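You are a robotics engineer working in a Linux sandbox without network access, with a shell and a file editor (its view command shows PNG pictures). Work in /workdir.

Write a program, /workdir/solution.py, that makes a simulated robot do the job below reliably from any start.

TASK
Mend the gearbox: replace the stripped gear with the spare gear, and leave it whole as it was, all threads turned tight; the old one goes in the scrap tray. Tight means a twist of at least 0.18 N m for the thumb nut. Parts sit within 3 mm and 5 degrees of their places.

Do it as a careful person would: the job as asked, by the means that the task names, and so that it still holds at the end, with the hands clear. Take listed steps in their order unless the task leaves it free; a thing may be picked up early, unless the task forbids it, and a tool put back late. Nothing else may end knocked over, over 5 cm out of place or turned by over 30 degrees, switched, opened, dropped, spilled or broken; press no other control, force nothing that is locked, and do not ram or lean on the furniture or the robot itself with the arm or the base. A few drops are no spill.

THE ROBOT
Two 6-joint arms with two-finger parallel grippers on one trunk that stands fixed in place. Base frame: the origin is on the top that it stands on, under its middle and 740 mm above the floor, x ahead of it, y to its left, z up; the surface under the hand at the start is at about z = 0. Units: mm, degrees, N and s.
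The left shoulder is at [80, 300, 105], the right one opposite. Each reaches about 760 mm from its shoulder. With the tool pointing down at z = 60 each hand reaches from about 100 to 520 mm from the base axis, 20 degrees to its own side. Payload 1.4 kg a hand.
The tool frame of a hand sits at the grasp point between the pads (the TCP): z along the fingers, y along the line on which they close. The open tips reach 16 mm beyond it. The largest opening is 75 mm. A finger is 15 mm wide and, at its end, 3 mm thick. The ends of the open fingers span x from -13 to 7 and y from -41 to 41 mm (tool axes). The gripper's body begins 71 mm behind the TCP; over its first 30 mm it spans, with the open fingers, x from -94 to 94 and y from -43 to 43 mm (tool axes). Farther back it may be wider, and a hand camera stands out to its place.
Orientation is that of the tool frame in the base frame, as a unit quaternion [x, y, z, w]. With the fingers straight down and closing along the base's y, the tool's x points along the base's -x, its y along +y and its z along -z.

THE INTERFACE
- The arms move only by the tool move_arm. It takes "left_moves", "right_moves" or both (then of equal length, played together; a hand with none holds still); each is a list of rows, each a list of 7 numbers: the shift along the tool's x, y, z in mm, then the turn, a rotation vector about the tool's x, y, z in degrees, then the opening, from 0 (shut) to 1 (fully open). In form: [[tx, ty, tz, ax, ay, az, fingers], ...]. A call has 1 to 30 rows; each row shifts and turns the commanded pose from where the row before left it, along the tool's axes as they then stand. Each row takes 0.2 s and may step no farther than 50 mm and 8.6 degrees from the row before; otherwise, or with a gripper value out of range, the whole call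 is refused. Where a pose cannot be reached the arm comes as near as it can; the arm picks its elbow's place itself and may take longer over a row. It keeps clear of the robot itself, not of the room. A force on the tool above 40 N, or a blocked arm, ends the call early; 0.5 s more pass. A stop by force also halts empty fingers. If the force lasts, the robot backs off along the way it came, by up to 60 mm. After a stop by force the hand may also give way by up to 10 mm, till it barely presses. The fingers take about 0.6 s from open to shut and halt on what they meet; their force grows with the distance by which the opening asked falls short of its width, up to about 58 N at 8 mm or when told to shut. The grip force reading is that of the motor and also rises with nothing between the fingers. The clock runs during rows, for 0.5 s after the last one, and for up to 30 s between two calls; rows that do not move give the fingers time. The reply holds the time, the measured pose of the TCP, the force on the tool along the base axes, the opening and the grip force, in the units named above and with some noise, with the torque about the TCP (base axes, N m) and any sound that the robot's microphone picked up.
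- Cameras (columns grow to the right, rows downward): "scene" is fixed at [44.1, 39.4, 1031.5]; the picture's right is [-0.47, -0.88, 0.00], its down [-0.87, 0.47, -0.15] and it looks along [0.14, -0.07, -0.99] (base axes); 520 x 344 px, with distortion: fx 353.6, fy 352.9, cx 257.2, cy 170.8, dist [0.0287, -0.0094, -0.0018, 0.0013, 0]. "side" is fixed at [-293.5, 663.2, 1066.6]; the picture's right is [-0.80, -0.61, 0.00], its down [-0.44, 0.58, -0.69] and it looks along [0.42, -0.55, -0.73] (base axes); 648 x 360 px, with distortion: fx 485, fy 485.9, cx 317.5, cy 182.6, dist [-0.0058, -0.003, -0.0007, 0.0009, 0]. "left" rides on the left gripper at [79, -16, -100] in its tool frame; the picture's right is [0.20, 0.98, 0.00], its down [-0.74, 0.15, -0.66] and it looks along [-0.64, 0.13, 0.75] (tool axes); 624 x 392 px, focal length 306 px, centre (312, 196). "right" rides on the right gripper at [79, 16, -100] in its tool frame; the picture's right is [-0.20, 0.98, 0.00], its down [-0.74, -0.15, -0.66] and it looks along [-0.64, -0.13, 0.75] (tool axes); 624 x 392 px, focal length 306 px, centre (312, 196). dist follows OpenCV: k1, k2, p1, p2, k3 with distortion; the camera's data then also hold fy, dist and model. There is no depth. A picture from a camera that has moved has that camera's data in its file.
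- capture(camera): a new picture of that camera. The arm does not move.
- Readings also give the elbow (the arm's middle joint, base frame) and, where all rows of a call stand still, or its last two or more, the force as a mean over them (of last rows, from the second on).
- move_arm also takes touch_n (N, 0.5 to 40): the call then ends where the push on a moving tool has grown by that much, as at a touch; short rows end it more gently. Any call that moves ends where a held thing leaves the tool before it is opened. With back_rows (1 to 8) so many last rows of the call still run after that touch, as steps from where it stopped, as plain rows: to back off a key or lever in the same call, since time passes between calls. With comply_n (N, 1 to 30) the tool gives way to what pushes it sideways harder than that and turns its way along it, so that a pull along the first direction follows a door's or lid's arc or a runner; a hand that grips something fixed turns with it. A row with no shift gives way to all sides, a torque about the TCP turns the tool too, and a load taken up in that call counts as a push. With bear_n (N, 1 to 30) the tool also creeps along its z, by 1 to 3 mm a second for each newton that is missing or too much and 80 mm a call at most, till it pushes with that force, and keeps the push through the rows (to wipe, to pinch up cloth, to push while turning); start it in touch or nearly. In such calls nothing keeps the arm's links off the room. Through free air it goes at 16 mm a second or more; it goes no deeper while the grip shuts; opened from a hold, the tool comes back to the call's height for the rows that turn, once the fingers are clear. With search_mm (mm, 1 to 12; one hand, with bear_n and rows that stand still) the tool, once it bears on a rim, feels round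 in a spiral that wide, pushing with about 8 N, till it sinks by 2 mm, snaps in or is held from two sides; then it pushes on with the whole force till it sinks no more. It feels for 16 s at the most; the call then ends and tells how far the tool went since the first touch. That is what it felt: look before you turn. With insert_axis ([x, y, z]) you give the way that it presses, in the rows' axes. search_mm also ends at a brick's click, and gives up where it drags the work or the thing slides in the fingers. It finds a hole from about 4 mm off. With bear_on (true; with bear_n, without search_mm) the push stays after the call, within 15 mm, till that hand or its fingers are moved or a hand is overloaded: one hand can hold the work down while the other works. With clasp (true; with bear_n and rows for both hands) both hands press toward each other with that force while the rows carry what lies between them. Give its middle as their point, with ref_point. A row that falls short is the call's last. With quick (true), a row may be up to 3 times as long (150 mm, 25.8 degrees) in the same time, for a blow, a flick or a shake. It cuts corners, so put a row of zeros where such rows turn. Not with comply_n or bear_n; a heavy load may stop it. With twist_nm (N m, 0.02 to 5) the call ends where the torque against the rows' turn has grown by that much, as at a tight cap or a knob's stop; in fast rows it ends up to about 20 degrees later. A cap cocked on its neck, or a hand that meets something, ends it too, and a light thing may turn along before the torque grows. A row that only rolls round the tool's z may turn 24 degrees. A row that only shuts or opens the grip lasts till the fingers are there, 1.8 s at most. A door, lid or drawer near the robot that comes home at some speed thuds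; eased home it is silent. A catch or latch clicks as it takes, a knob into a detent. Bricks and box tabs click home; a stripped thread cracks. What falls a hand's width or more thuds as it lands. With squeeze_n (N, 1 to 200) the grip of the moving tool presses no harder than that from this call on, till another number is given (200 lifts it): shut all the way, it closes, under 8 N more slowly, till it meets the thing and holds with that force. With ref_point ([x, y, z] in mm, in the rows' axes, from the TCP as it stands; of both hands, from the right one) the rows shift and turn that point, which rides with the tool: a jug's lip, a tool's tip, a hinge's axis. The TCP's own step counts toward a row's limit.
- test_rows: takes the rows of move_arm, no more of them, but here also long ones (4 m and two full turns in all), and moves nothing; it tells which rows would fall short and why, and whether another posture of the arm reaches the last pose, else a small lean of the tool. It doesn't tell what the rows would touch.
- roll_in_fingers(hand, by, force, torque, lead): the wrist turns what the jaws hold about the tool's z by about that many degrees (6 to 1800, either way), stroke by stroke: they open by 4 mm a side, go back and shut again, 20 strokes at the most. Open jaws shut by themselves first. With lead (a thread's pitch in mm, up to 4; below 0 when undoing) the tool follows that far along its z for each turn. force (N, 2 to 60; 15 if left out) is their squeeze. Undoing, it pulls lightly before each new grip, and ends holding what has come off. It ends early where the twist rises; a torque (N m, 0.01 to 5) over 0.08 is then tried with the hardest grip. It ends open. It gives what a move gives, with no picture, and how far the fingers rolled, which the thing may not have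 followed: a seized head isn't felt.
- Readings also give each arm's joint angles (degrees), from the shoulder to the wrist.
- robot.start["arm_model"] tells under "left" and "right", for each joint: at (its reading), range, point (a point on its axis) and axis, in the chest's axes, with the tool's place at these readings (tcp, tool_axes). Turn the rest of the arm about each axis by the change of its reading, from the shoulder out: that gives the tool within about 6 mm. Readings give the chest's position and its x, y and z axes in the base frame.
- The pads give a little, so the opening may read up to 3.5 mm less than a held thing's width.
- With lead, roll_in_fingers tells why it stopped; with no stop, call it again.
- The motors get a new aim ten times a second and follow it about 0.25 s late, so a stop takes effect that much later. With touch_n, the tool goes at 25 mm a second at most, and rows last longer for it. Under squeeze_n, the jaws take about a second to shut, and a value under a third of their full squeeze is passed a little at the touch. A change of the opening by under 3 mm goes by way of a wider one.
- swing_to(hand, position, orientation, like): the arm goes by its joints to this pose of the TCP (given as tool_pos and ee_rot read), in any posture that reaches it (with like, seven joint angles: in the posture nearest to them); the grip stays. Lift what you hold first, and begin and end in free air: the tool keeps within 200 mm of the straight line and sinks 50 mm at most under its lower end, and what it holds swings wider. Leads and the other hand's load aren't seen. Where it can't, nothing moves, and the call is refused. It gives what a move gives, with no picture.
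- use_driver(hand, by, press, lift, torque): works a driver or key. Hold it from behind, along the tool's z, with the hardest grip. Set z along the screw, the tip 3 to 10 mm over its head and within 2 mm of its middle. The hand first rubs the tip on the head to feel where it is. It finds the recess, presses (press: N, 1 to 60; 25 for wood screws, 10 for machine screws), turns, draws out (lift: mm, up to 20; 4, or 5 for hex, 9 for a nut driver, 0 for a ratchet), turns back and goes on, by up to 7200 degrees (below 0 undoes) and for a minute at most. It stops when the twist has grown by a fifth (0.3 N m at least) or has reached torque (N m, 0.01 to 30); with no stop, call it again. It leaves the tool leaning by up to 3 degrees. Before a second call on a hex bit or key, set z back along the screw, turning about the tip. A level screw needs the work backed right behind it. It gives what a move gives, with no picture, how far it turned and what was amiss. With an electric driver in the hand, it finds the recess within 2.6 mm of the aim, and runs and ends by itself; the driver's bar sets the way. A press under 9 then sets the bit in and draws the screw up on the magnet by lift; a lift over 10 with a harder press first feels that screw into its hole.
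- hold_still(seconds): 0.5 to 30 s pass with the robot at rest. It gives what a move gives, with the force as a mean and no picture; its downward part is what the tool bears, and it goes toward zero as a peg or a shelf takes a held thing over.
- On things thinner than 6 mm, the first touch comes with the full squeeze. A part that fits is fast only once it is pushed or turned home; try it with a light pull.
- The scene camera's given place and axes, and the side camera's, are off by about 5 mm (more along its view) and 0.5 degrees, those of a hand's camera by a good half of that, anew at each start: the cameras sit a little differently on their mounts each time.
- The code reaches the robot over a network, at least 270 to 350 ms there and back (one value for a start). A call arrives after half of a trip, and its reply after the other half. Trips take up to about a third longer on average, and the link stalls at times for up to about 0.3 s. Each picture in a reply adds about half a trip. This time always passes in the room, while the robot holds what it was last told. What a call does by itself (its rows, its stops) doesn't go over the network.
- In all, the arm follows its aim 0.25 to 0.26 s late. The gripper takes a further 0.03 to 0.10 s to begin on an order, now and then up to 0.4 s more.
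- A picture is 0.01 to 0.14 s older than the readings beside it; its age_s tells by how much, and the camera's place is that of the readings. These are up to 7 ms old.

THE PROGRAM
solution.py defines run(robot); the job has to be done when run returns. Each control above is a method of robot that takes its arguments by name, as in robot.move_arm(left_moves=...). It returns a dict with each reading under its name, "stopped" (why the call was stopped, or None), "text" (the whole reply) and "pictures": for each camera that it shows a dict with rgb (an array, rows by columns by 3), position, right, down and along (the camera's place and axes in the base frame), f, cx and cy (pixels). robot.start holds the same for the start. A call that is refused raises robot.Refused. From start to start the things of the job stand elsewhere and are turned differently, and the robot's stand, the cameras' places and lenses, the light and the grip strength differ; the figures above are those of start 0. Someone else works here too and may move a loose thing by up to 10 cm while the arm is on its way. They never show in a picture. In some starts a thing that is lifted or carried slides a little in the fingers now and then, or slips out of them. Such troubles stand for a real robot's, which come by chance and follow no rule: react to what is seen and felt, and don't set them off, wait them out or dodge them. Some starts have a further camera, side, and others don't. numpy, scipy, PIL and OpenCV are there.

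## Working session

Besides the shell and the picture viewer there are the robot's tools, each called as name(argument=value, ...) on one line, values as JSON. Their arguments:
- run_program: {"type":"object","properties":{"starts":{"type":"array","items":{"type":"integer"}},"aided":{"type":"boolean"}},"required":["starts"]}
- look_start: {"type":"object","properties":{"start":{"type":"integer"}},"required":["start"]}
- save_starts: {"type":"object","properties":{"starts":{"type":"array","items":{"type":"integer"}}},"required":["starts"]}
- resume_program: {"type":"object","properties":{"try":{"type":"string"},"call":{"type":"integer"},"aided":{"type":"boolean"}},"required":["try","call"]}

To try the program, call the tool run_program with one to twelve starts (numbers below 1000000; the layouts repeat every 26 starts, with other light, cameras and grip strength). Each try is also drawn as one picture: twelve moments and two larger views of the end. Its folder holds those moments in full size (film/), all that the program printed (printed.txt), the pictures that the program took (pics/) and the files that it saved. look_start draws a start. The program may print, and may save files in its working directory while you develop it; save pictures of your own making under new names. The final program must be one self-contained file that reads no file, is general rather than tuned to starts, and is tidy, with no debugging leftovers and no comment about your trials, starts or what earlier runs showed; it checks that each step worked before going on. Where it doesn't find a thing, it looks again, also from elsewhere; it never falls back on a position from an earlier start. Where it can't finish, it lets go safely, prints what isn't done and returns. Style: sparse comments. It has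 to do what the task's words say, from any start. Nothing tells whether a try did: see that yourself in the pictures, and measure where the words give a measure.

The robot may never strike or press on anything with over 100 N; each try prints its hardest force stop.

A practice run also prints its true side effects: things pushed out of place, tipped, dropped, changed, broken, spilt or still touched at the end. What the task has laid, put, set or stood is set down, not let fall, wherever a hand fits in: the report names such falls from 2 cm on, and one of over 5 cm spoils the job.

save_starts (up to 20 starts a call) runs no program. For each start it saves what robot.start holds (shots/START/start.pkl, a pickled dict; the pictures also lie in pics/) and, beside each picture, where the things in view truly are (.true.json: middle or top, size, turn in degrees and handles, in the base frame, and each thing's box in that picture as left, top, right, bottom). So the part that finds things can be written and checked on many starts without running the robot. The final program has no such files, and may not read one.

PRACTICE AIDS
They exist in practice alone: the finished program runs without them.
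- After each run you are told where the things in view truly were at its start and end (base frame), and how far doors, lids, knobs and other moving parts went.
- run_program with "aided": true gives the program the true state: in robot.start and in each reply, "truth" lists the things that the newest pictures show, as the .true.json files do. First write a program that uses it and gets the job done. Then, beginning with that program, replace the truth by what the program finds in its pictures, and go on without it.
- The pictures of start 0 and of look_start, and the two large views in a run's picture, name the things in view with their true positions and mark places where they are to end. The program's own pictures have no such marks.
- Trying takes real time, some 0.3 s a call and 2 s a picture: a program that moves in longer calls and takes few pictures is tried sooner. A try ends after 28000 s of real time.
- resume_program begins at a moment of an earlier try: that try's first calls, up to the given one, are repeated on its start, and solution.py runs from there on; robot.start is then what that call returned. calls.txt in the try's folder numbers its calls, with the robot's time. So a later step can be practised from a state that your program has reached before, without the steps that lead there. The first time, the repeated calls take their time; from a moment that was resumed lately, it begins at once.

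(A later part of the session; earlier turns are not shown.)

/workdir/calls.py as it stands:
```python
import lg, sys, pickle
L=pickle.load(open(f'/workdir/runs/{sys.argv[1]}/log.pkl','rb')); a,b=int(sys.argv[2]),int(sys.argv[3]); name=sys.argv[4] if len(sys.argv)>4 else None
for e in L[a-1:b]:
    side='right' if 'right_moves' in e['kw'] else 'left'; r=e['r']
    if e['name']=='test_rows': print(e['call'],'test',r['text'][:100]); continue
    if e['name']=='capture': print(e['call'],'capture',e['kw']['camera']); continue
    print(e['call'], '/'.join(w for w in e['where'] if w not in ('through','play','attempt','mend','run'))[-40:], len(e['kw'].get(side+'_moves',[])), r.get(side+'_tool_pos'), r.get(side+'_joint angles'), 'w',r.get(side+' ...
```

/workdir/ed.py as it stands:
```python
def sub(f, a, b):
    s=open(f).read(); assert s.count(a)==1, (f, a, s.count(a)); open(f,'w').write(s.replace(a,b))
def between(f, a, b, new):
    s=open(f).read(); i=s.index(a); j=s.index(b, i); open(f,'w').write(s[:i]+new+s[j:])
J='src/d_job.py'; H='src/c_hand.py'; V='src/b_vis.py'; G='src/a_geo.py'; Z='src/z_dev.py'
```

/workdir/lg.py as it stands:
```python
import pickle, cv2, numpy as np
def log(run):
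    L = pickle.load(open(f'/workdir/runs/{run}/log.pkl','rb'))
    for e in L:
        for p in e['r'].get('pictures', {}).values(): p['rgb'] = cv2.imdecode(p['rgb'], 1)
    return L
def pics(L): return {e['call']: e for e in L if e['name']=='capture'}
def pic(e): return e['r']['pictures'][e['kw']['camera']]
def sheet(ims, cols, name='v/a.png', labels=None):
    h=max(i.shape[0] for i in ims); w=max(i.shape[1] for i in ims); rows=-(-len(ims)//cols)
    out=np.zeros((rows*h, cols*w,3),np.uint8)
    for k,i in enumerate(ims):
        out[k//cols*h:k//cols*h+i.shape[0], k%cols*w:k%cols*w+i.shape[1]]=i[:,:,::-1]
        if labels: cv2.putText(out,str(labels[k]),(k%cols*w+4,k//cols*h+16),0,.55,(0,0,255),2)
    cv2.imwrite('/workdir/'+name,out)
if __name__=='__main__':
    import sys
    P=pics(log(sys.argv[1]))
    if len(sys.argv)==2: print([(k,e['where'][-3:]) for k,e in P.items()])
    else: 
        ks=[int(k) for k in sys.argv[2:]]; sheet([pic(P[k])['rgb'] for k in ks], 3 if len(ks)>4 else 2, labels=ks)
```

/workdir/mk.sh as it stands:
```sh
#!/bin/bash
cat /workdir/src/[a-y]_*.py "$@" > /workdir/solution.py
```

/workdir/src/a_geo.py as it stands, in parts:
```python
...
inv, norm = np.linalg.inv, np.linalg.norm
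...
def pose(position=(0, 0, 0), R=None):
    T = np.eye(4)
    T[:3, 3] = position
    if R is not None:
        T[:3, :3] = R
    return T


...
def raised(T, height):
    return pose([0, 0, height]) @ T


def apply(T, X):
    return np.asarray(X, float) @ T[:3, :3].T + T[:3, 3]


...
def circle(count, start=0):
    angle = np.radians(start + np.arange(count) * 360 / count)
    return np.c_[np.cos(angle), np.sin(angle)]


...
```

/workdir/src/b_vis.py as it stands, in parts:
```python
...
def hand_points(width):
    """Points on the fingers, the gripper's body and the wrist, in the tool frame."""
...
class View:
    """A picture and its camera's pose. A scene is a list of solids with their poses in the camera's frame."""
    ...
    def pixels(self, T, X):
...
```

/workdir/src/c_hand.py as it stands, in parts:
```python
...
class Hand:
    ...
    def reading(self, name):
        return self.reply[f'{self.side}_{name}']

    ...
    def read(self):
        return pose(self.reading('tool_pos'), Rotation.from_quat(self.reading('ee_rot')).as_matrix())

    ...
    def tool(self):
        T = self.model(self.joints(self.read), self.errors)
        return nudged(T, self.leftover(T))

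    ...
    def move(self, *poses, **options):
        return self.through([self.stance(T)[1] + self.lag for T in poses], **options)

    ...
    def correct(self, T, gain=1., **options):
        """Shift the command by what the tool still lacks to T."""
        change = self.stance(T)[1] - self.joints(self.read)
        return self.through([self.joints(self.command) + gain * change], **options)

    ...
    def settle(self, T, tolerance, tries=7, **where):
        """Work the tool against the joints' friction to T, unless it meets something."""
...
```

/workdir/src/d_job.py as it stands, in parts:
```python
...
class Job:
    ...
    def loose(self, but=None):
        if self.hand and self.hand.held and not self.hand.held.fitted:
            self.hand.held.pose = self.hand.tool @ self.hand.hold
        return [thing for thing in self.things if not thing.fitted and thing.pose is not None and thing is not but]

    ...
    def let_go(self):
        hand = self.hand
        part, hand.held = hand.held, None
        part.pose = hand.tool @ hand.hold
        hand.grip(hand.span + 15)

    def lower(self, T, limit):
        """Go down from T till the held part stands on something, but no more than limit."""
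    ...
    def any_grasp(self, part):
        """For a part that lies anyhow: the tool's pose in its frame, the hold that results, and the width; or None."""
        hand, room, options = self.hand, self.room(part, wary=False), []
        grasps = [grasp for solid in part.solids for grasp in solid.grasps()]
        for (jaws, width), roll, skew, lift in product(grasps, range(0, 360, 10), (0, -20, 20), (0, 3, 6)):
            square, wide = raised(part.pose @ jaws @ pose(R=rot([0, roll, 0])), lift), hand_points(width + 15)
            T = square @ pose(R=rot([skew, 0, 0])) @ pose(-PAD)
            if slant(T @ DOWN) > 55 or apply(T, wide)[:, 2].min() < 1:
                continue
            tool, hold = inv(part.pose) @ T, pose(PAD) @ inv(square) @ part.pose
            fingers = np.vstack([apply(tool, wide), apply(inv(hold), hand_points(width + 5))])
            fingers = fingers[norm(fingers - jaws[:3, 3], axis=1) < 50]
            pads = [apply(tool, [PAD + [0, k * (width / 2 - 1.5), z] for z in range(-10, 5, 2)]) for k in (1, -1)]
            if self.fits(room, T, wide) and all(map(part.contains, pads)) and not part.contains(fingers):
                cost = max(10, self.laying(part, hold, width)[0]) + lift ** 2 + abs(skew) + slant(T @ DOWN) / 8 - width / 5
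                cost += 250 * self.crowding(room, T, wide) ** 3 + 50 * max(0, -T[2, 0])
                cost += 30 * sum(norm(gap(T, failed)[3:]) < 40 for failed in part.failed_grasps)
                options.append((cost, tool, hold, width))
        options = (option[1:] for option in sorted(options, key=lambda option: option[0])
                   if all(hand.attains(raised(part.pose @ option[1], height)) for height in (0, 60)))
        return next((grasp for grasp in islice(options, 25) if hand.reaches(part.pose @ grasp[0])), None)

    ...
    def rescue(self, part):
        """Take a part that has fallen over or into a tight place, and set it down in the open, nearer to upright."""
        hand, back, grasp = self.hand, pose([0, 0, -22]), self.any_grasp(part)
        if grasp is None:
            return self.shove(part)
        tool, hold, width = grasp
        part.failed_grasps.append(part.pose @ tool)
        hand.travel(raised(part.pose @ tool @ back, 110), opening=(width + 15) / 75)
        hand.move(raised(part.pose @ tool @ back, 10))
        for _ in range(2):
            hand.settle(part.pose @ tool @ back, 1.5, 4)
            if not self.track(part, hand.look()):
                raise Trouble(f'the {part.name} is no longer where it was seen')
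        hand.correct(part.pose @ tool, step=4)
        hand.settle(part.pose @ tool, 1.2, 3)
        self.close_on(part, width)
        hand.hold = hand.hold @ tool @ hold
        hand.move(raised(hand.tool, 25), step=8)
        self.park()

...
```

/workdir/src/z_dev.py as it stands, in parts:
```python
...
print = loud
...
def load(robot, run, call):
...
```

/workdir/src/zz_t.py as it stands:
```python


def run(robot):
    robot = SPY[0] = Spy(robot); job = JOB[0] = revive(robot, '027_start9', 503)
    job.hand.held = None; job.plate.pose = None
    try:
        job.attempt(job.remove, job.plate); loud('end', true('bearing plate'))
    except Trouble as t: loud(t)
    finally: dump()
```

resume_program(try="027_start9", call=503, aided=true)

```text
start 9: the program ran to its end; ended at 1120 s after 119 calls; force stops 0; side effects: sd cover is still touched; picture: runs/032_start9/film.png
truly, at the start (base frame, mm): motor pinion middle [309.0, 125.0, 61.0], turned -135.0 degrees; output gear middle [259.0, 75.0, 66.0], turned -135.0 degrees; spare gear middle [400.0, 180.0, 14.0], turned -44.0 degrees; bearing plate middle [278.0, 94.0, 87.0], turned -135.0 degrees; thumb nut middle [329.0, 145.0, 92.0], turned -135.0 degrees; thumb nut middle [227.0, 43.0, 92.0], turned -135.0 degrees; stripped gear middle [285.0, 102.0, 66.0], turned -135.0 degrees; scrap top [469.0, 311.0, 4.0], turned -148.0 degrees; scrap tray middle [469.0, 311.0, 14.0], turned -148.0 degrees; box of circlips middle [292.0, -415.0, 37.0], turned -137.0 degrees; gearbox leaflet middle [516.0, -29.0, 133.0], turned -154.0 degrees; box of motor brushes middle [202.0, -517.0, 37.0], turned -132.0 degrees
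truly, at the end (base frame, mm): motor pinion middle [309.0, 125.0, 61.0], turned -135.0 degrees; output gear middle [259.0, 75.0, 66.0], turned -135.0 degrees; spare gear middle [182.0, 236.0, 14.0], turned -107.0 degrees; bearing plate middle [90.0, 9.0, 68.0], turned 57.0 degrees; thumb nut middle [343.0, 231.0, 12.0], turned 144.0 degrees; thumb nut middle [174.0, 25.0, 7.0], turned -17.0 degrees; stripped gear middle [469.0, 311.0, 18.0], turned -90.0 degrees; scrap top [469.0, 311.0, 4.0], turned -148.0 degrees; box of motor brushes middle [202.0, -517.0, 37.0], turned -132.0 degrees; box of circlips middle [292.0, -415.0, 37.0], turned -137.0 degrees; gearbox leaflet middle [516.0, -29.0, 133.0], turned -154.0 degrees; scrap tray middle [469.0, 311.0, 14.0], turned -148.0 degrees
[51 969s] there is nothing under the bearing plate to set it on; trying again
[60 988s] there is nothing under the bearing plate to set it on; trying again
[68 1007s] there is nothing under the bearing plate to set it on; trying again
[77 1026s] there is nothing under the bearing plate to set it on; trying again
[85 1044s] there is nothing under the bearing plate to set it on; trying again
[93 1062s] there is nothing under the bearing plate to set it on; trying again
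[102 1082s] there is nothing under the bearing plate to set it on; trying again
[111 1102s] there is nothing under the bearing plate to set it on; trying again
[119 1120s] there is nothing under the bearing plate to set it on; giving up
[119 1120s] the bearing plate could not be handled
```

```bash
cd /workdir && cat runs/032_start9/trace.txt | cut -c1-200 | head -40; python calls.py 032_start9 1 60 plate | cut -c1-250 | sed -n '16,24p;38,60p'
```

```text
[0 854s] == remove bearing plate
[0 854s] == find bearing plate
[4 861s] measure bearing plate False 0.00 0 None
[10 875s] make_out bearing plate True [252.4  150.98] [262.63 154.4   11.8 ] 176 ([253.0, 148.0, 7.0], -141.0, 180)
[11 875s] measure bearing plate False 0.48 97 [-2.83  1.34  3.78  0.01  0.02 -0.54] [254.09 147.83  13.61] tilt 175.7 ([253.0, 148.0, 7.0], -141.0, 180)
[11 875s] == rescue bearing plate
[13 875s] any_shove [ 74.78 -52.39  23.16] [ -4.27 -64.69  23.16] 20 [ 74.43 -10.63 142.98  31.54 101.   -76.89]
[17 892s] sight 0.92 80 [ 1.6  -2.92  0.23  0.54  0.01  0.28]
[18 894s] settle 1.59 [ 0.12 -0.32 -0.09  0.15 -0.    0.23]
[20 900s] == find bearing plate
[22 906s] measure bearing plate False 0.00 0 None [289.39 196.35  13.61] tilt 175.7 ([261.0, 160.0, 7.0], -153.0, 180)
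[28 920s] make_out bearing plate True [261.03 165.38] [271.73 166.95  11.41] 178 ([261.0, 160.0, 7.0], -153.0, 180)
[29 920s] measure bearing plate False 0.54 127 [-3.2   0.93  4.06  0.02  0.01  0.03] [262.07 162.24  13.29] tilt 178.1 ([261.0, 160.0, 7.0], -153.0, 180)
[29 920s] == rescue bearing plate
[30 920s] any_grasp w 28 lean 40 cam 0.6 heading -104 [-59.64   0.     1.9 ] [ 86.47  13.04 135.41  49.21 128.77 -63.06]
[34 940s] settle 1.44 [ 0.2  -0.43 -0.17  0.4  -0.18  0.29]
[35 940s] track True [269.85 167.72  10.4 ] ([261.0, 160.0, 7.0], -153.0, 180)
[37 943s] settle 1.08 [ 0.33 -0.56 -0.32  0.65 -0.43  0.35]
[38 943s] track True [268.7  167.18   9.6 ] ([261.0, 160.0, 7.0], -153.0, 180)
[41 948s] settle 11.66 [ 0.33 -0.56 -0.32  0.65 -0.43  0.35]
[42 950s] close_on bearing plate 27.1 39.8 [53.5  -4.62 53.35]
[43 952s] == park
[45 952s] free_spot [140.  84.   0.] 62
[51 969s] there is nothing under the bearing plate to set it on; trying again
[51 969s] == recover bearing plate
[51 969s] == park
[53 969s] free_spot [140.  84.   0.] 62
[60 988s] there is nothing under the bearing plate to set it on; trying again
[60 988s] == recover bearing plate
[60 988s] == park
[62 988s] free_spot [140.  84.   0.] 62
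[68 1007s] there is nothing under the bearing plate to set it on; trying again
[68 1007s] == recover bearing plate
[68 1007s] == park
[70 1007s] free_spot [140.  84.   0.] 62
[77 1026s] there is nothing under the bearing plate to set it on; trying again
[77 1026s] == recover bearing plate
[77 1026s] == park
[79 1026s] free_spot [140.  84.   0.] 62
[85 1044s] there is nothing under the bearing plate to set it on; trying again
16 dule>/remove/set_right/rescue/shove/move 4 [199.4, 79.1, 42.4] [74.6, -13.0, 0.0, 139.9, 36.1, 101.7, -77.0] w 0.1 32.0 [0.9, -1.6, 2.7] -0.04 ([253.0, 148.0, 7.0], -141.0, 180)
17 capture left
18 ve/set_right/rescue/shove/settle/correct 1 [198.9, 79.0, 33.4] [74.5, -11.4, 0.0, 140.6, 34.6, 101.4, -76.8] w 0.1 32.4 [-0.7, -0.2, 1.5] -0.04 ([253.0, 148.0, 7.0], -141.0, 180)
19 dule>/remove/set_right/rescue/shove/move 19 [248.4, 136.4, 20.1] [54.5, -19.6, 0.0, 150.3, 28.8, 95.2, -95.9] w 0.1 32.9 [-0.3, -2.1, 1.3] 0.03 ([261.0, 160.0, 7.0], -153.0, 180)
20 /remove/set_right/rescue/shove/go_toward 7 [250.5, 136.0, 54.6] [54.6, -23.4, 0.0, 144.4, 38.1, 95.8, -95.8] w 0.1 32.7 [-1.1, -1.7, -2.0] 0.1 ([261.0, 160.0, 7.0], -153.0, 180)
21 /set_right/find/hover/travel/follow/move 23 [270.6, 197.5, 139.9] [29.8, 1.5, 0.0, 99.9, 79.1, 92.0, -12.9] w 74.9 0.1 [0.3, -1.2, 0.4] -0.01 ([261.0, 160.0, 7.0], -153.0, 180)
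22 capture left
23 t/find/make_out/hover/travel/follow/move 17 [248.2, 166.5, 139.6] [46.9, -6.2, 0.0, 107.5, 79.3, 91.7, -69.3] w 74.9 0.2 [2.0, -1.4, 0.2] 0.0 ([261.0, 160.0, 7.0], -153.0, 180)
24 capture left
38 capture left
39 <module>/remove/set_right/rescue/correct 6 [195.4, 115.1, 24.8] [88.6, 12.7, 0.0, 133.3, 52.1, 126.8, -62.2] w 43.0 0.1 [-5.8, -3.1, 10.8] 0.29 ([261.0, 160.0, 7.0], -153.0, 180)
40 >/remove/set_right/rescue/settle/correct 2 [196.3, 117.2, 23.0] [88.3, 12.2, 0.0, 134.2, 51.1, 126.7, -62.5] w 43.2 0.7 [-13.7, -9.0, 20.7] 0.4 ([261.0, 160.0, 7.0], -153.0, 180)
41 remove/set_right/rescue/settle/go_toward 3 [195.2, 115.8, 24.5] [88.4, 12.1, 0.0, 133.8, 51.6, 126.5, -62.5] w 43.0 0.2 [-2.8, -3.0, 5.1] 0.23 ([261.0, 160.0, 7.0], -153.0, 180)
42 e>/remove/set_right/rescue/close_on/grip 1 [194.9, 115.9, 24.3] [88.6, 12.1, 0.0, 133.9, 51.5, 126.5, -62.6] w 27.1 39.8 [-1.8, -2.9, 5.2] -0.03 ([261.0, 160.0, 7.0], -150.0, 180)
43 de/<module>/remove/set_right/rescue/move 4 [194.6, 114.3, 41.9] [88.5, 9.2, 0.0, 132.0, 55.9, 126.3, -62.6] w 27.1 40.2 [0.6, 0.5, -1.9] -0.05 ([261.0, 158.0, 23.0], -150.0, 179)
44 test every row is in reach
45 test every row is in reach
46 /set_right/rescue/park/carry/follow/move 30 [129.1, 67.7, 192.9] [38.7, -21.3, 0.0, 121.3, 70.0, 21.9, -80.9] w 27.0 39.6 [-0.9, -0.9, 0.4] 0.03 ([90.0, 20.0, 130.0], 56.0, 54)
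47 /set_right/rescue/park/carry/follow/move 3 [130.5, 66.3, 168.5] [34.6, -17.9, 0.0, 129.5, 68.0, 12.7, -91.0] w 27.0 40.3 [0.3, -0.8, 1.8] 0.01 ([87.0, 11.0, 115.0], 56.0, 45)
48 /remove/set_right/rescue/park/lower/move 5 [131.8, 65.7, 156.0] [34.5, -17.4, 0.0, 132.0, 64.4, 12.7, -90.7] w 27.0 39.5 [-4.5, -2.0, -1.1] 0.01 ([89.0, 10.0, 103.0], 56.0, 45)
49 /remove/set_right/rescue/park/lower/move 6 [131.7, 65.2, 144.9] [34.6, -16.9, 0.0, 134.3, 61.2, 12.7, -90.3] w 27.0 39.8 [0.1, 0.3, 0.5] 0.02 ([90.0, 10.0, 92.0], 56.0, 45)
50 /remove/set_right/rescue/park/lower/move 5 [132.0, 65.3, 133.0] [34.5, -16.0, 0.0, 136.5, 58.3, 12.7, -90.4] w 27.0 39.4 [-5.1, -1.3, -1.2] 0.01 ([90.0, 10.0, 80.0], 56.0, 45)
51 /remove/set_right/rescue/park/lower/move 5 [132.0, 65.0, 120.6] [34.6, -14.8, 0.0, 138.6, 55.2, 12.7, -90.4] w 27.0 39.7 [-1.9, -1.6, -0.5] 0.01 ([90.0, 10.0, 67.0], 56.0, 45)
52 test every row is in reach
53 test every row is in reach
54 /<module>/recover/park/carry/follow/move 30 [130.9, 68.2, 195.4] [40.8, -22.1, 0.0, 119.1, 69.3, 26.7, -76.2] w 27.0 39.5 [2.2, -1.9, 1.7] 0.03 ([95.0, 24.0, 128.0], 56.0, 58)
55 /<module>/recover/park/carry/follow/move 4 [129.9, 66.1, 168.4] [34.7, -18.2, 0.0, 129.6, 67.5, 12.8, -90.5] w 27.0 39.7 [0.4, -0.6, 2.0] 0.04 ([88.0, 11.0, 115.0], 56.0, 45)
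56 un_code/<module>/recover/park/lower/move 5 [131.1, 65.5, 156.9] [34.7, -17.5, 0.0, 131.8, 64.6, 12.9, -90.7] w 27.0 39.4 [0.2, 0.3, 0.6] 0.01 ([89.0, 10.0, 103.0], 56.0, 45)
57 un_code/<module>/recover/park/lower/move 5 [132.3, 65.1, 145.3] [34.5, -16.6, 0.0, 133.9, 62.1, 12.9, -91.3] w 27.0 39.3 [-0.1, 0.1, 0.0] 0.02 ([90.0, 10.0, 91.0], 56.0, 45)
58 un_code/<module>/recover/park/lower/move 5 [132.1, 64.9, 133.7] [34.6, -15.9, 0.0, 136.3, 58.5, 12.6, -90.8] w 27.0 39.1 [0.9, 0.5, 1.0] -0.04 ([91.0, 10.0, 80.0], 56.0, 45)
59 un_code/<module>/recover/park/lower/move 5 [132.2, 64.7, 121.9] [34.6, -15.0, 0.0, 138.4, 55.5, 12.6, -90.7] w 27.0 39.6 [0.1, 0.2, -0.1] 0.03 ([91.0, 10.0, 69.0], 56.0, 45)
60 un_code/<module>/recover/park/lower/move 5 [132.1, 63.8, 113.6] [34.5, -13.7, 0.0, 140.1, 52.9, 11.8, -91.3] w 27.0 39.6 [0.2, 0.1, 1.8] -0.01 ([90.0, 7.0, 62.0], 57.0, 43)
```

```bash
cd /workdir && python - <<'E'
from ed import *
between(J, "            self.lower(raised(place @ way[0], 14), 32)", "                self.let_go()\n                back", '''            if way[1:]:
                hand.move(*[raised(place @ E, 14) for E in way], step=12, turn=5)
                hand.hold = inv(way[-1])
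            self.lower(raised(place @ way[-1], 14), 45)
            if hand.tool[2, 3] < way[-1][2, 3] + 10:
''')
E
cat > t29.py <<'E'
import sys, pickle, zlib, numpy as np, cv2, lg, glob
exec(''.join(open(f).read() for f in sorted(glob.glob('src/[a-y]_*.py')))+open('src/z_dev.py').read())
for run,s,ks in (('032_start9',29,(39,40)),('030_start9',11,(22,23)),('028_start4',726,(735,736,737))):
  L=pickle.load(open(f'runs/{run}/log.pkl','rb')); job=load(None,run,s); h=job.hand
  print([(t.name,t.pose[:3,3].round()) for t in job.loose()])
  for k in ks:
    h.reply=L[k-1]['r']; T=h.tool; P=hand_points(43); X=apply(T,P); F=np.array(h.reading('wrist_force')); M=np.array(h.reading('wrist_torque'))*1000
    r0=np.cross(F,M)/(F@F); d=F/norm(F); body=P[:,2]<-60
    print(k,'lowest',X[X[:,2].argmin()],P[X[:,2].argmin()],'body',X[body][X[body,2].argmin()],'line (tool)',r0@T[:3,:3],d@T[:3,:3],'at table',T[:3,3]+r0-d*(T[2,3]+r0[2])/d[2], 'M',M)
E
python t29.py
```

```text
[('thumb nut', array([237.,  49.,   0.])), ('bearing plate', array([262., 162.,  13.])), ('stripped gear', array([478., 318.,   5.])), ('scrap tray', array([478., 319.,   1.]))]
39 lowest [185.49 147.29   8.05] [ -6. -24.  11.] body [ 69.32 111.85  16.88] line (tool) [-109.29  -48.42  -15.74] [ 0.13  0.04 -0.99] at table [ 68.37 115.11   0.  ] M [-150. 1490.  290.]
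40 lowest [186.29 149.2    6.21] [ -6. -24.  11.] body [ 70.23 113.57  15.62] line (tool) [-66.87 -37.86  -3.75] [-0.   0.1 -1. ] at table [116.01 127.01   0.  ] M [  30. 2030.  400.]
[('thumb nut', array([237.,  49.,   0.])), ('bearing plate', array([254., 147.,  14.])), ('stripped gear', array([478., 318.,   5.])), ('scrap tray', array([478., 319.,   1.]))]
22 lowest [193.25 117.39   6.98] [ -6. -24.  11.] body [76.76 84.38 20.08] line (tool) [ -6.37 -24.19  -2.44] [-0.29  0.17 -0.94] at table [202.91 125.13   0.  ] M [180. 290. 180.]
23 lowest [193.64 117.64   6.82] [ -6. -24.  11.] body [77.03 85.05 19.82] line (tool) [ -9.07 -25.64  -0.66] [-0.09  0.06 -0.99] at table [195.53 118.87   0.  ] M [210. 370. 170.]
[('thumb nut', array([221.,   3.,  17.])), ('stripped gear', array([108., 124.,  15.])), ('scrap tray', array([107., 125.,  11.]))]
735 lowest [216.72 -13.03  12.69] [-6. 24. 11.] body [106.75 -64.86  19.7 ] line (tool) [-113.26  -22.23  -34.51] [ 0.24  0.25 -0.94] at table [89.03 -7.74  0.  ] M [-370. 1590.  610.]
736 lowest [217.32 -11.58  11.75] [-6. 24. 11.] body [107.92 -64.52  19.31] line (tool) [-107.28  -20.44  -24.03] [ 0.18  0.19 -0.96] at table [96.76 -7.22  0.  ] M [-600. 2420.  820.]
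737 lowest [218.25 -12.97   6.9 ] [-6. 24. 11.] body [108.88 -65.68  16.36] line (tool) [-103.54  -21.23  -23.19] [ 0.14  0.32 -0.94] at table [100.12 -12.15   0.  ] M [-880. 3350. 1370.]
```

```bash
cd /workdir && cat > t31.py <<'E'
import sys, pickle, zlib, numpy as np, cv2, lg, glob
exec(''.join(open(f).read() for f in sorted(glob.glob('src/[a-y]_*.py')))+open('src/z_dev.py').read())
ims=[]
for run,s,k,src in (('032_start9',29,40,'032_start9'),('028_start4',726,736,'028_start4')):
    L=lg.log(run); job=load(None,run,s); h=job.hand; h.reply=L[k-1]['r']; X=apply(h.tool,hand_points(43)); X=X[X[:,2]<35]
    e=[e for e in L if e['name']=='capture' and e['kw']['camera']=='scene'][0]; v=View(lg.pic(e))
    im=cv2.resize(lg.pic(e)['rgb'],None,fx=3,fy=3,interpolation=cv2.INTER_CUBIC)
    for q in v.pixels(inv(v.place),X): cv2.circle(im,tuple(np.int32(3*q+1.5)),1,(255,0,0),-1)
    c=np.int32(3*v.pixels(inv(v.place),np.array([[130,0,0.]]))[0]); ims.append(im[c[1]-300:c[1]+300,c[0]-450:c[0]+450])
lg.sheet(ims,2)
E
python t31.py
```

```text
(no output)
```

View /workdir/v/a.png

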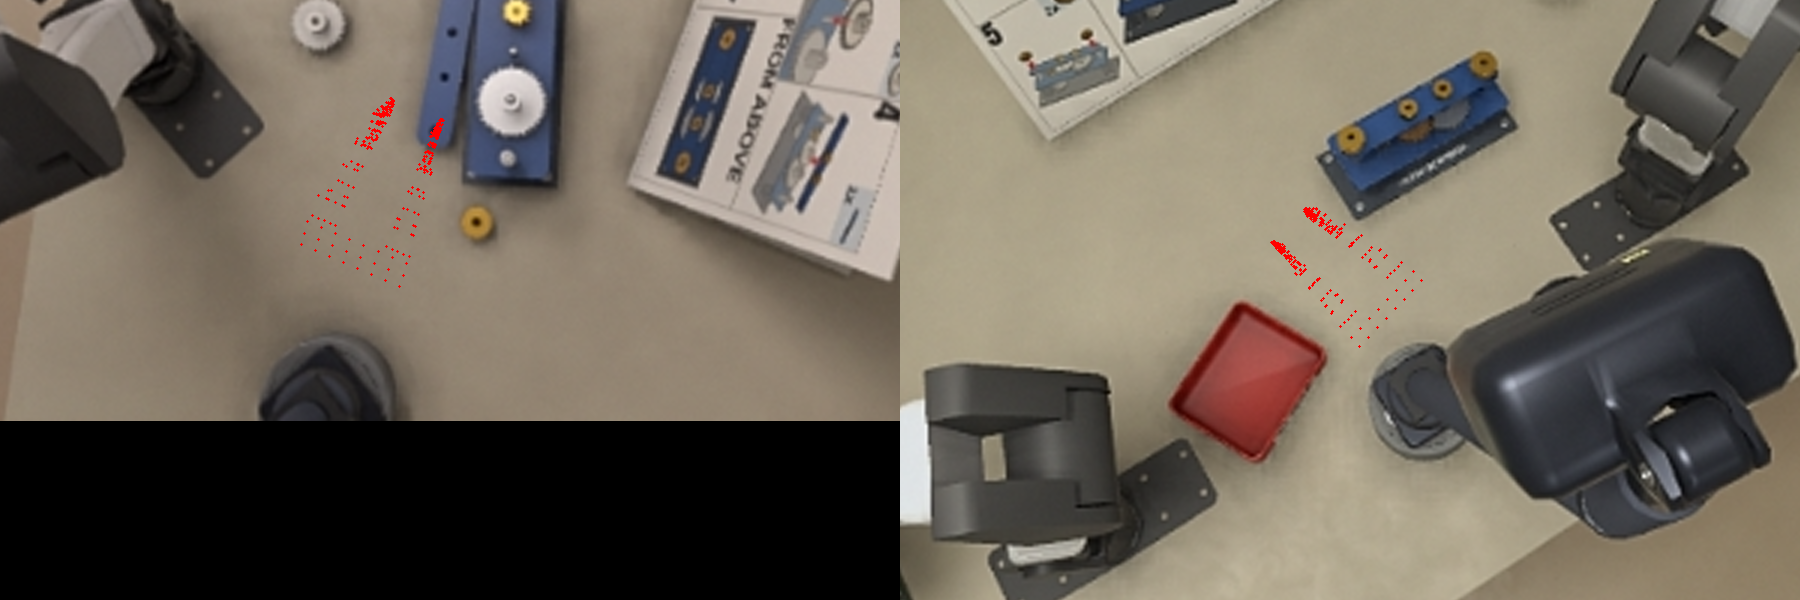

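```bash
cd /workdir && python - <<'E'
from ed import *
sub(J, "apply(T, wide)[:, 2].min() < 1:", "(apply(T, wide)[:, 2] < np.clip(-wide[:, 2] / 6, 1, 12)).any():")
sub(J, '''        hand.correct(part.pose @ tool, step=4)
        hand.settle(part.pose @ tool, 1.2, 3)
''', '''        if not hand.correct(part.pose @ tool, step=4, touch_n=10):
            hand.settle(part.pose @ tool, 1.2, 3)
''')
E
python t26.py 2>&1 | cut -c1-150 | grep -E "grasp|fingers|room|Error"; ./mk.sh src/z_dev.py src/zz_t.py
```

```text
  grasp w 25 lean 7 cam 0.1 heading 61 q [ 64.97  30.23  90.82  61.83  91.44 -48.41] pad [-1.61  2.51  9.89] -> tilt 46 lean 44 n 1 1.0s
  grasp w 25 lean 29 cam 0.5 heading -86 q [ 88.12  46.02  74.37  62.61 118.24 -65.14] pad [-0.   -0.    9.55] -> tilt 106 lean 44 n 1 1.9s
  grasp w 14 lean 37 cam 0.6 heading 131 q [-15.32   1.9  143.26  19.4   59.69 111.06] pad [ 0.8   1.65 -2.96] -> tilt 113 lean 47 n 1 1.2s
  grasp w 46 lean 22 cam 0.4 heading -28 q [13.54 31.4  91.44 70.81 77.6  18.39] pad [ 0. -0. 13.] -> tilt 33 lean 47 n 1 1.8s
  grasp w 25 lean 2 cam 0.0 heading 64 q [14.32 28.25 89.81 58.58 90.79 60.73] pad [-0.88  2.87  9.55] -> tilt 46 lean 44 n 1 1.2s
  grasp w 25 lean 15 cam -0.0 heading 15 q [-2.58 37.48 79.93 61.82 75.31  4.87] pad [-0.    3.    9.55] -> tilt 46 lean 44 n 1 1.1s
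  grasp w 46 lean 3 cam 0.0 heading 39 q [ 40.67  40.95  72.49  67.94  94.66 -36.6 ] pad [-0.  0. 13.] -> tilt 0 lean 0 n 1 1.9s
  grasp w 28 lean 10 cam 0.2 heading -128 q [ 23.76  -1.51 116.3   67.24  82.26 111.85] pad [52.65 -0.    1.9 ] -> tilt 3 lean 7 n 1 2.4s
  grasp w 25 lean 21 cam 0.4 heading 58 q [-0.86 29.61 99.25 67.32 76.43 41.47] pad [ 0.   -0.    9.55] -> tilt 27 lean 43 n 1 0.9s
  grasp w 46 lean 14 cam 0.0 heading -115 q [  42.9   -40.2   155.43   52.59   89.93 -100.24] pad [-0.38  0.62 15.91] -> tilt 0 lean 0 n 1 1.8s
    t=time.time(); tool,hold,width=job.any_grasp(part); T=part.pose@tool; tilt,way=job.laying(part,hold,width)
TypeError: cannot unpack non-iterable NoneType object
```

resume_program(try="027_start9", call=503, aided=true)

```text
start 9: the program ran to its end; ended at 983 s after 58 calls; force stops 0; side effects: none; picture: runs/033_start9/film.png
truly, at the start (base frame, mm): motor pinion middle [309.0, 125.0, 61.0], turned -135.0 degrees; output gear middle [259.0, 75.0, 66.0], turned -135.0 degrees; spare gear middle [400.0, 180.0, 14.0], turned -44.0 degrees; bearing plate middle [278.0, 94.0, 87.0], turned -135.0 degrees; thumb nut middle [329.0, 145.0, 92.0], turned -135.0 degrees; thumb nut middle [227.0, 43.0, 92.0], turned -135.0 degrees; stripped gear middle [285.0, 102.0, 66.0], turned -135.0 degrees; scrap top [469.0, 311.0, 4.0], turned -148.0 degrees; scrap tray middle [469.0, 311.0, 14.0], turned -148.0 degrees; box of circlips middle [292.0, -415.0, 37.0], turned -137.0 degrees; gearbox leaflet middle [516.0, -29.0, 133.0], turned -154.0 degrees; box of motor brushes middle [202.0, -517.0, 37.0], turned -132.0 degrees
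truly, at the end (base frame, mm): motor pinion middle [309.0, 125.0, 61.0], turned -135.0 degrees; output gear middle [259.0, 75.0, 66.0], turned -135.0 degrees; spare gear middle [182.0, 236.0, 14.0], turned -107.0 degrees; bearing plate middle [279.0, 226.0, 7.0], turned -140.0 degrees; thumb nut middle [343.0, 231.0, 12.0], turned 144.0 degrees; thumb nut middle [174.0, 25.0, 7.0], turned -17.0 degrees; stripped gear middle [469.0, 311.0, 18.0], turned -90.0 degrees; scrap top [469.0, 311.0, 4.0], turned -148.0 degrees; box of motor brushes middle [202.0, -517.0, 37.0], turned -132.0 degrees; box of circlips middle [292.0, -415.0, 37.0], turned -137.0 degrees; scrap tray middle [469.0, 311.0, 14.0], turned -148.0 degrees; gearbox leaflet middle [516.0, -29.0, 133.0], turned -154.0 degrees
[58 981s] end ([279.0, 226.0, 7.0], -140.0, 0)
```

```bash
cd /workdir && cat mk.sh && wc -l src/*.py && ls runs | tail -5
```

```text
#!/bin/bash
cat /workdir/src/[a-y]_*.py "$@" > /workdir/solution.py
  156 src/a_geo.py
  436 src/b_vis.py
  234 src/c_hand.py
  947 src/d_job.py
  105 src/z_dev.py
   39 src/zz_drop.py
    9 src/zz_t.py
 1926 total
029_start9
030_start9
031_start9
032_start9
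033_start9
```

```bash
cd /workdir && cat src/a_geo.py src/c_hand.py
```

```text
"""Replace the stripped gear of the gearbox. Units are mm, degrees and N; poses are 4x4 matrices."""
import re
from contextlib import suppress
from functools import lru_cache
from itertools import combinations, cycle, islice, product

import cv2
import numpy as np
from scipy.ndimage import maximum_filter1d
from scipy.spatial.transform import Rotation

inv, norm = np.linalg.inv, np.linalg.norm


class Trouble(Exception):
    """A step cannot be finished."""


class OutOfReach(Trouble):
    pass


# ---------------------------------------------------------------- geometry

def rot(vector):
    return cv2.Rodrigues(np.radians(np.array(vector, float)))[0]


def rotvec(R):
    return Rotation.from_matrix(R).as_rotvec(degrees=True)


def pose(position=(0, 0, 0), R=None):
    T = np.eye(4)
    T[:3, 3] = position
    if R is not None:
        T[:3, :3] = R
    return T


def delta(x):
    return pose(x[:3], rot(x[3:]))


def spin(angle):
    return pose(R=rot([0, 0, angle]))


def raised(T, height):
    return pose([0, 0, height]) @ T


def apply(T, X):
    return np.asarray(X, float) @ T[:3, :3].T + T[:3, 3]


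def gap(A, B):
    """Shift and turn, in base axes, that take pose A to pose B."""
    return np.r_[B[:3, 3] - A[:3, 3], rotvec(B[:3, :3] @ A[:3, :3].T)]


def nudged(T, x):
    return pose(T[:3, 3] + x[:3], rot(x[3:]) @ T[:3, :3])


def swivel(A, B):
    """Poses from A on that lead to B in small turns."""
    way = gap(A, B)
    return [nudged(A, share * way) for share in np.linspace(0, 1, int(norm(way[3:]) / 12), endpoint=False)]


def bearing(v):
    return np.degrees(np.arctan2(v[1], v[0]))


def wrap(angle, period=360):
    return (angle + period / 2) % period - period / 2


def slant(T):
    return np.degrees(np.arccos(np.clip(T[2, 2], -1, 1)))


def circle(count, start=0):
    angle = np.radians(start + np.arange(count) * 360 / count)
    return np.c_[np.cos(angle), np.sin(angle)]


DOWN = pose(R=np.diag([-1., 1, -1]))


def refine(residual, x, sigma, weight=1, scale=None, rounds=4):
    """Gauss-Newton with a zero-mean prior; with a scale, large residuals count less."""
    for _ in range(rounds):
        r = residual(x)
        J = np.stack([(residual(x + .01 * e) - r) / .01 for e in np.eye(len(x))], 1)
        w = weight * np.ones(len(r))
        if scale:
            w /= (1 + (r / scale) ** 2) ** 2 * 4 * scale ** 2
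        H = J.T @ (J * w[:, None]) + np.diag(1 / sigma ** 2)
        x = x - np.linalg.solve(H, J.T @ (w * r) + x / sigma ** 2)
    return x, H


def climb(score, T, moves):
    """Improve the pose by these moves and their opposites. Returns the best score and its pose."""
    best, moves = score(T), [*moves, *map(inv, moves)]
    for _ in range(4):
        before = best
        for move in moves:
            value = score(T @ move)
            if value > best:
                best, T = value, T @ move
        if best == before:
            break
    return best, T


JOINTS = [0, 1, 3, 4, 5, 6]


class Kinematics:
    def __init__(self, start, side):
        model, chest = start['arm_model'][side], np.array(start['chest position'])
        self.zero, self.limits = np.array(model['at'])[JOINTS], np.array(model['range'])[JOINTS]
        self.points = np.array(model['point'])[JOINTS] + chest
        self.axes = np.array(model['axis'])[JOINTS]
        self.axes /= norm(self.axes, axis=1)[:, None]
        self.tool = pose(model['tcp'] + chest, Rotation.from_matrix(np.array(model['tool_axes']).T).as_matrix())

    def chain(self, q):
        T, axes, points = np.eye(4), [], []
        for axis, point, angle in zip(self.axes, self.points, q - self.zero):
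            axes.append(T[:3, :3] @ axis)
            points.append(apply(T, point))
            R = rot(axis * angle)
            T = T @ pose(point - R @ point, R)
        return T @ self.tool, np.array(axes), np.array(points)

    def forward(self, q):
        return self.chain(q)[0]

    def inverse(self, goal, q):
        """Joint angles near q for the pose, or None."""
        for _ in range(30):
            T, axes, points = self.chain(q)
            error = gap(T, goal)
            if np.abs(error).max() < 1e-3:
                return q
            J = np.vstack([np.radians(np.cross(axes, T[:3, 3] - points).T), axes.T])
            step = np.linalg.solve(J.T @ J + 1e-4 * np.eye(6), J.T @ error)
            q = q + step * min(1, 20 / np.abs(step).max())
        return None

    def margin(self, q):
        return -99 if q is None else np.minimum(q - self.limits[:, 0], self.limits[:, 1] - q).min()


# ---------------------------------------------------------------- one arm

TRAVEL_HEIGHT, REST_RADIUS, SWING_RADIUS = 145, 130, 370


class Hand:
    """An arm that is steered in true coordinates; the error of its readings is learnt from pictures."""

    def __init__(self, robot, side):
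        self.robot, self.side, self.reply = robot, side, robot.start
        self.kin = Kinematics(robot.start, side)
        self.base = self.kin.points[0, :2]
        self.command, self.opening, self.lag = self.read, 1., np.zeros(6)
        sign = 1 if side == 'right' else -1
        self.mount = given_pose(dict(position=[79, 16 * sign, -100], right=[-.2030 * sign, .9792, 0],
                                     down=[-.7386, -.1531 * sign, -.6565], along=[-.6428, -.1333 * sign, .7543]))
        self.errors, self.sightings, self.local = np.zeros(15), [], np.zeros(6)
        self.outward, self.table, self.held, self.hold, self.span = -sign, None, None, None, 0

    def reading(self, name):
        return self.reply[f'{self.side}_{name}']

    @property
    def width(self):
        return self.reading('width')

    @property
    def read(self):
        return pose(self.reading('tool_pos'), Rotation.from_quat(self.reading('ee_rot')).as_matrix())

    def joints(self, T):
        rough = np.array(self.reading('joint angles'))[JOINTS]
        q = self.kin.inverse(T, rough)
        return rough if q is None else q

    def model(self, q, errors):
        """The true tool pose, given offsets of the joints, of the arm's base and of the tool."""
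        return pose(errors[6:9]) @ self.kin.forward(q + errors[:6]) @ delta(errors[9:])

    def leftover(self, T):
        """What the model missed at the last sighting; it holds only nearby."""
        if not self.sightings:
            return np.zeros(6)
        return self.local * np.exp(-(norm(T[:3, 3] - self.sightings[-1][1][:3, 3]) / 80) ** 2)

    @property
    def tool(self):
        T = self.model(self.joints(self.read), self.errors)
        return nudged(T, self.leftover(T))

    def learn(self, T, information):
        """Take in that the tool is truly at T."""
        q, spread = self.joints(self.read), inv(information) + np.diag([.5, .5, .5, .15, .15, .15]) ** 2
        rest = [s for s in self.sightings if np.abs(s[0] - q).max() > 3]
        self.sightings = rest[-24:] + [(q, T, np.linalg.cholesky(inv(spread)).T)]

        def residual(errors):
            misses = [(weight, inv(self.model(joints, errors)) @ true) for joints, true, weight in self.sightings]
            return np.concatenate([weight @ gap(pose(), miss) for weight, miss in misses])
        self.errors, _ = refine(residual, self.errors, np.array([3] * 6 + [10] * 3 + [1, 1, 2, .3, .3, .3]), rounds=2)
        self.local = gap(self.model(q, self.errors), T)

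    def azimuth(self, position):
        return bearing(position[:2] - self.base)

    def heading(self, T):
        """Yaw of the tool against the arm's plane; at 0 the camera is on the side of the arm's base."""
        return wrap(bearing(T[:2, 1]) - 90 - self.azimuth(T[:3, 3]))

    def solve(self, T):
        """The joint readings at which the tool is truly at T, or None."""
        T = pose(-self.errors[6:9]) @ nudged(T, -self.leftover(T)) @ inv(delta(self.errors[9:]))
        senses = self.kin.axes[:, 2]
        seed = np.array([senses[0] * self.azimuth(T[:3, 3]), 20, 90, 70, 90, senses[5] * self.heading(T)])
        q = self.kin.inverse(T, seed)
        return None if q is None else q - self.errors[:6]

    def upright(self, position, heading):
        return pose(position) @ spin(self.azimuth(position) + heading) @ DOWN

    def around(self, radius, azimuth, heading=0, height=TRAVEL_HEIGHT):
        return self.upright(np.r_[self.base + radius * circle(1, azimuth)[0], height], heading)

    def stance(self, T):
        """T, leaning outward as far as the wrist's range requires, and the joint readings for it."""
        axis = circle(1, self.azimuth(T[:3, 3]) - 90)[0]
        for lean in (*range(8), *range(8, 64, 2)):
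            leaned = nudged(T, np.r_[0, 0, 0, axis * lean, 0])
            q = self.solve(leaned)
            if self.kin.margin(q) > 1:
                return leaned, q
        raise OutOfReach(f'the {self.side} arm does not reach {np.round(T[:3, 3])}')

    def attains(self, T):
        return self.kin.margin(self.solve(T)) > 3

    def reaches(self, T):
        """Whether the arm gets down to T from above, with some room to spare, without meeting the robot itself."""
        around = [pose([*shift, -3]) @ T for shift in 4 * circle(4)]
        try:
            aims = [self.stance(E)[1] + self.lag for E in (raised(T, 100), *around)]
        except OutOfReach:
            return False
        lead_in = np.linspace(self.joints(self.command), aims[0], 4, endpoint=False)[1:]
        way = [self.command, *map(self.kin.forward, (*lead_in, *aims))]
        rows = [[*np.round(gap(pose(), inv(A) @ B), 1).tolist(), 1] for A, B in zip(way, way[1:])]
        short = re.search(r'fall short: row ([\d, ]+)', self.robot.test_rows(**{f'{self.side}_moves': rows})['text'])
        return not short or int(re.findall(r'\d+', short[1])[-1]) <= len(lead_in)

    def play(self, aims, opening=None, **options):
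        """One row for each set of joint angles. Returns why the arm stopped early, or None."""
        self.opening = self.opening if opening is None else opening
        for first in range(0, len(aims), 30):
            rows, command = [], self.command
            for q in aims[first:first + 30]:
                row = np.round(gap(pose(), inv(command) @ self.kin.forward(q)), 1)
                command = command @ delta(row)
                rows.append([*row.tolist(), float(self.opening)])
            try:
                self.reply = self.robot.move_arm(**{f'{self.side}_moves': rows}, **options)
            except self.robot.Refused as refusal:
                raise Trouble(f'a move was refused: {refusal}')
            short = 'out of reach' in self.reply['text']
            self.command = self.read if short or self.reply['stopped'] else command
            if self.held and self.width < self.span / 3:
                part, self.held = self.held, None
                part.pose = pose([*self.tool[:2, 3], 0])
                raise Trouble(f'the {part.name} slipped out of the fingers')
            if short and norm(gap(self.read, command)[:3]) > 8:
                raise OutOfReach(f'the {self.side} arm does not get to {np.round(command[:3, 3])}')
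            if self.reply['stopped']:
                return self.reply['stopped']
        return None

    def through(self, waypoints, opening=None, step=30, turn=7, **options):
        """Go through these joint angles in rows of at most step mm and turn degrees."""
        aims = [self.joints(self.command)]
        for q in waypoints:
            start = aims[-1]
            way = gap(self.kin.forward(start), self.kin.forward(q))
            count = int(max(norm(way[:3]) / step, norm(way[3:]) / turn, np.abs(q - start).max() / turn)) + 1
            aims += [start + (q - start) * (i + 1) / count for i in range(count)]
        return self.play(aims[1:], opening, **options)

    def move(self, *poses, **options):
        return self.through([self.stance(T)[1] + self.lag for T in poses], **options)

    def go_toward(self, *poses):
        """Like move, as far as the joints' ranges allow."""
        aims = [q for q in map(self.solve, poses) if q is not None]
        self.through([np.clip(q + self.lag, *(self.kin.limits + [1, -1]).T) for q in aims], step=10)

    def grip(self, width, **options):
        self.play([self.joints(self.command)], min(1, width / 75), **options)

    def correct(self, T, gain=1., **options):
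        """Shift the command by what the tool still lacks to T."""
        change = self.stance(T)[1] - self.joints(self.read)
        return self.through([self.joints(self.command) + gain * change], **options)

    def strain(self):
        """How far the command lies below the tool; the arm presses with about 1.3 N for each mm."""
        return self.read[2, 3] - self.command[2, 3]

    def pressing(self):
        return norm(self.reading('wrist_force')) > 15 and norm(gap(self.read, self.command)[:3]) > 5

    def miss(self, T, points=((0, 0, 15), (10, 0, -15))):
        """How far these points of the tool are from their places at T; height counts half."""
        return norm((apply(self.tool, points) - apply(T, points)) * [1, 1, .5], axis=1).max()

    def settle(self, T, tolerance, tries=7, **where):
        """Work the tool against the joints' friction to T, unless it meets something."""
        for attempt in range(tries):
            if self.miss(T, **where) < tolerance * (1 + attempt / 10):
                break
            if self.correct(T, .8 if attempt else 1, step=10) or self.pressing():
                self.go_toward(self.tool)
                return self.miss(T, **where)
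        lag = self.joints(self.command) - self.joints(self.read)
        self.lag += .25 * (np.clip(lag, self.lag - 1, self.lag + 1) - self.lag)
        return self.miss(T, **where)

    def route(self, A, B):
        """Upright poses at travel height that lead round the arm's base from A to B; wide swings keep close to the base."""
        stops = [np.array([norm(T[:2, 3] - self.base), self.azimuth(T[:3, 3]), np.clip(self.heading(T), -112, 112)])
                 for T in (A, B)]
        if abs(stops[1][1] - stops[0][1]) > 15:
            stops[1:1] = [np.r_[min(stop[0], SWING_RADIUS), stop[1:]] for stop in stops]
        places = [stops[0]]
        for a, b in zip(stops, stops[1:]):
            count = int(np.ceil(max(np.abs(b - a) / [24, 24 * 57 / max(a[0], b[0]), 13])))
            places += list(np.linspace(a, b, count + 1)[1:])
        return [self.around(*place) for place in places]

    def follow(self, way, **options):
        stopped = self.move(*way, **options)
        if stopped:
            raise Trouble(f'the {self.side} arm was stopped on its way: {stopped}')

    def travel(self, T, **options):
        self.follow([*self.route(self.tool, T), T], **options)

    def draw_in(self):
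        self.travel(self.around(REST_RADIUS, self.azimuth(self.tool[:3, 3])))

    def rest(self, beside=None):
        """Fold the arm and swing it aside; to a point near its base it turns its flank."""
        swing = 70
        if beside is not None and norm(beside - self.base) < 300:
            swing = np.clip(self.outward * self.azimuth(beside) + 90, 0, swing)
        goal = self.around(REST_RADIUS, swing * self.outward)
        if self.miss(goal) > 10:
            self.draw_in()
            self.travel(goal)

    def look(self, fingers=False):
        view = View(self.robot.capture(camera=self.side)['pictures'][self.side], self.tool @ self.mount, self.table)
        if not fingers:
            view.hide_hand(self.mount, self.width)
        return view

    def check_camera(self):
        """Learn how the camera sits on the gripper, and the table's tint in it."""
        for azimuth in (0, 25, -25):
            self.travel(self.around(REST_RADIUS, azimuth * self.outward), opening=1)
            view = self.look(fingers=True)
            match = view.fit_mount(self.mount, self.width)
            if match.share > .8:
                self.mount, self.table = self.mount @ delta(match.x), view.table_tint()
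                return
        raise Trouble(f'the {self.side} camera does not show the fingers')
```

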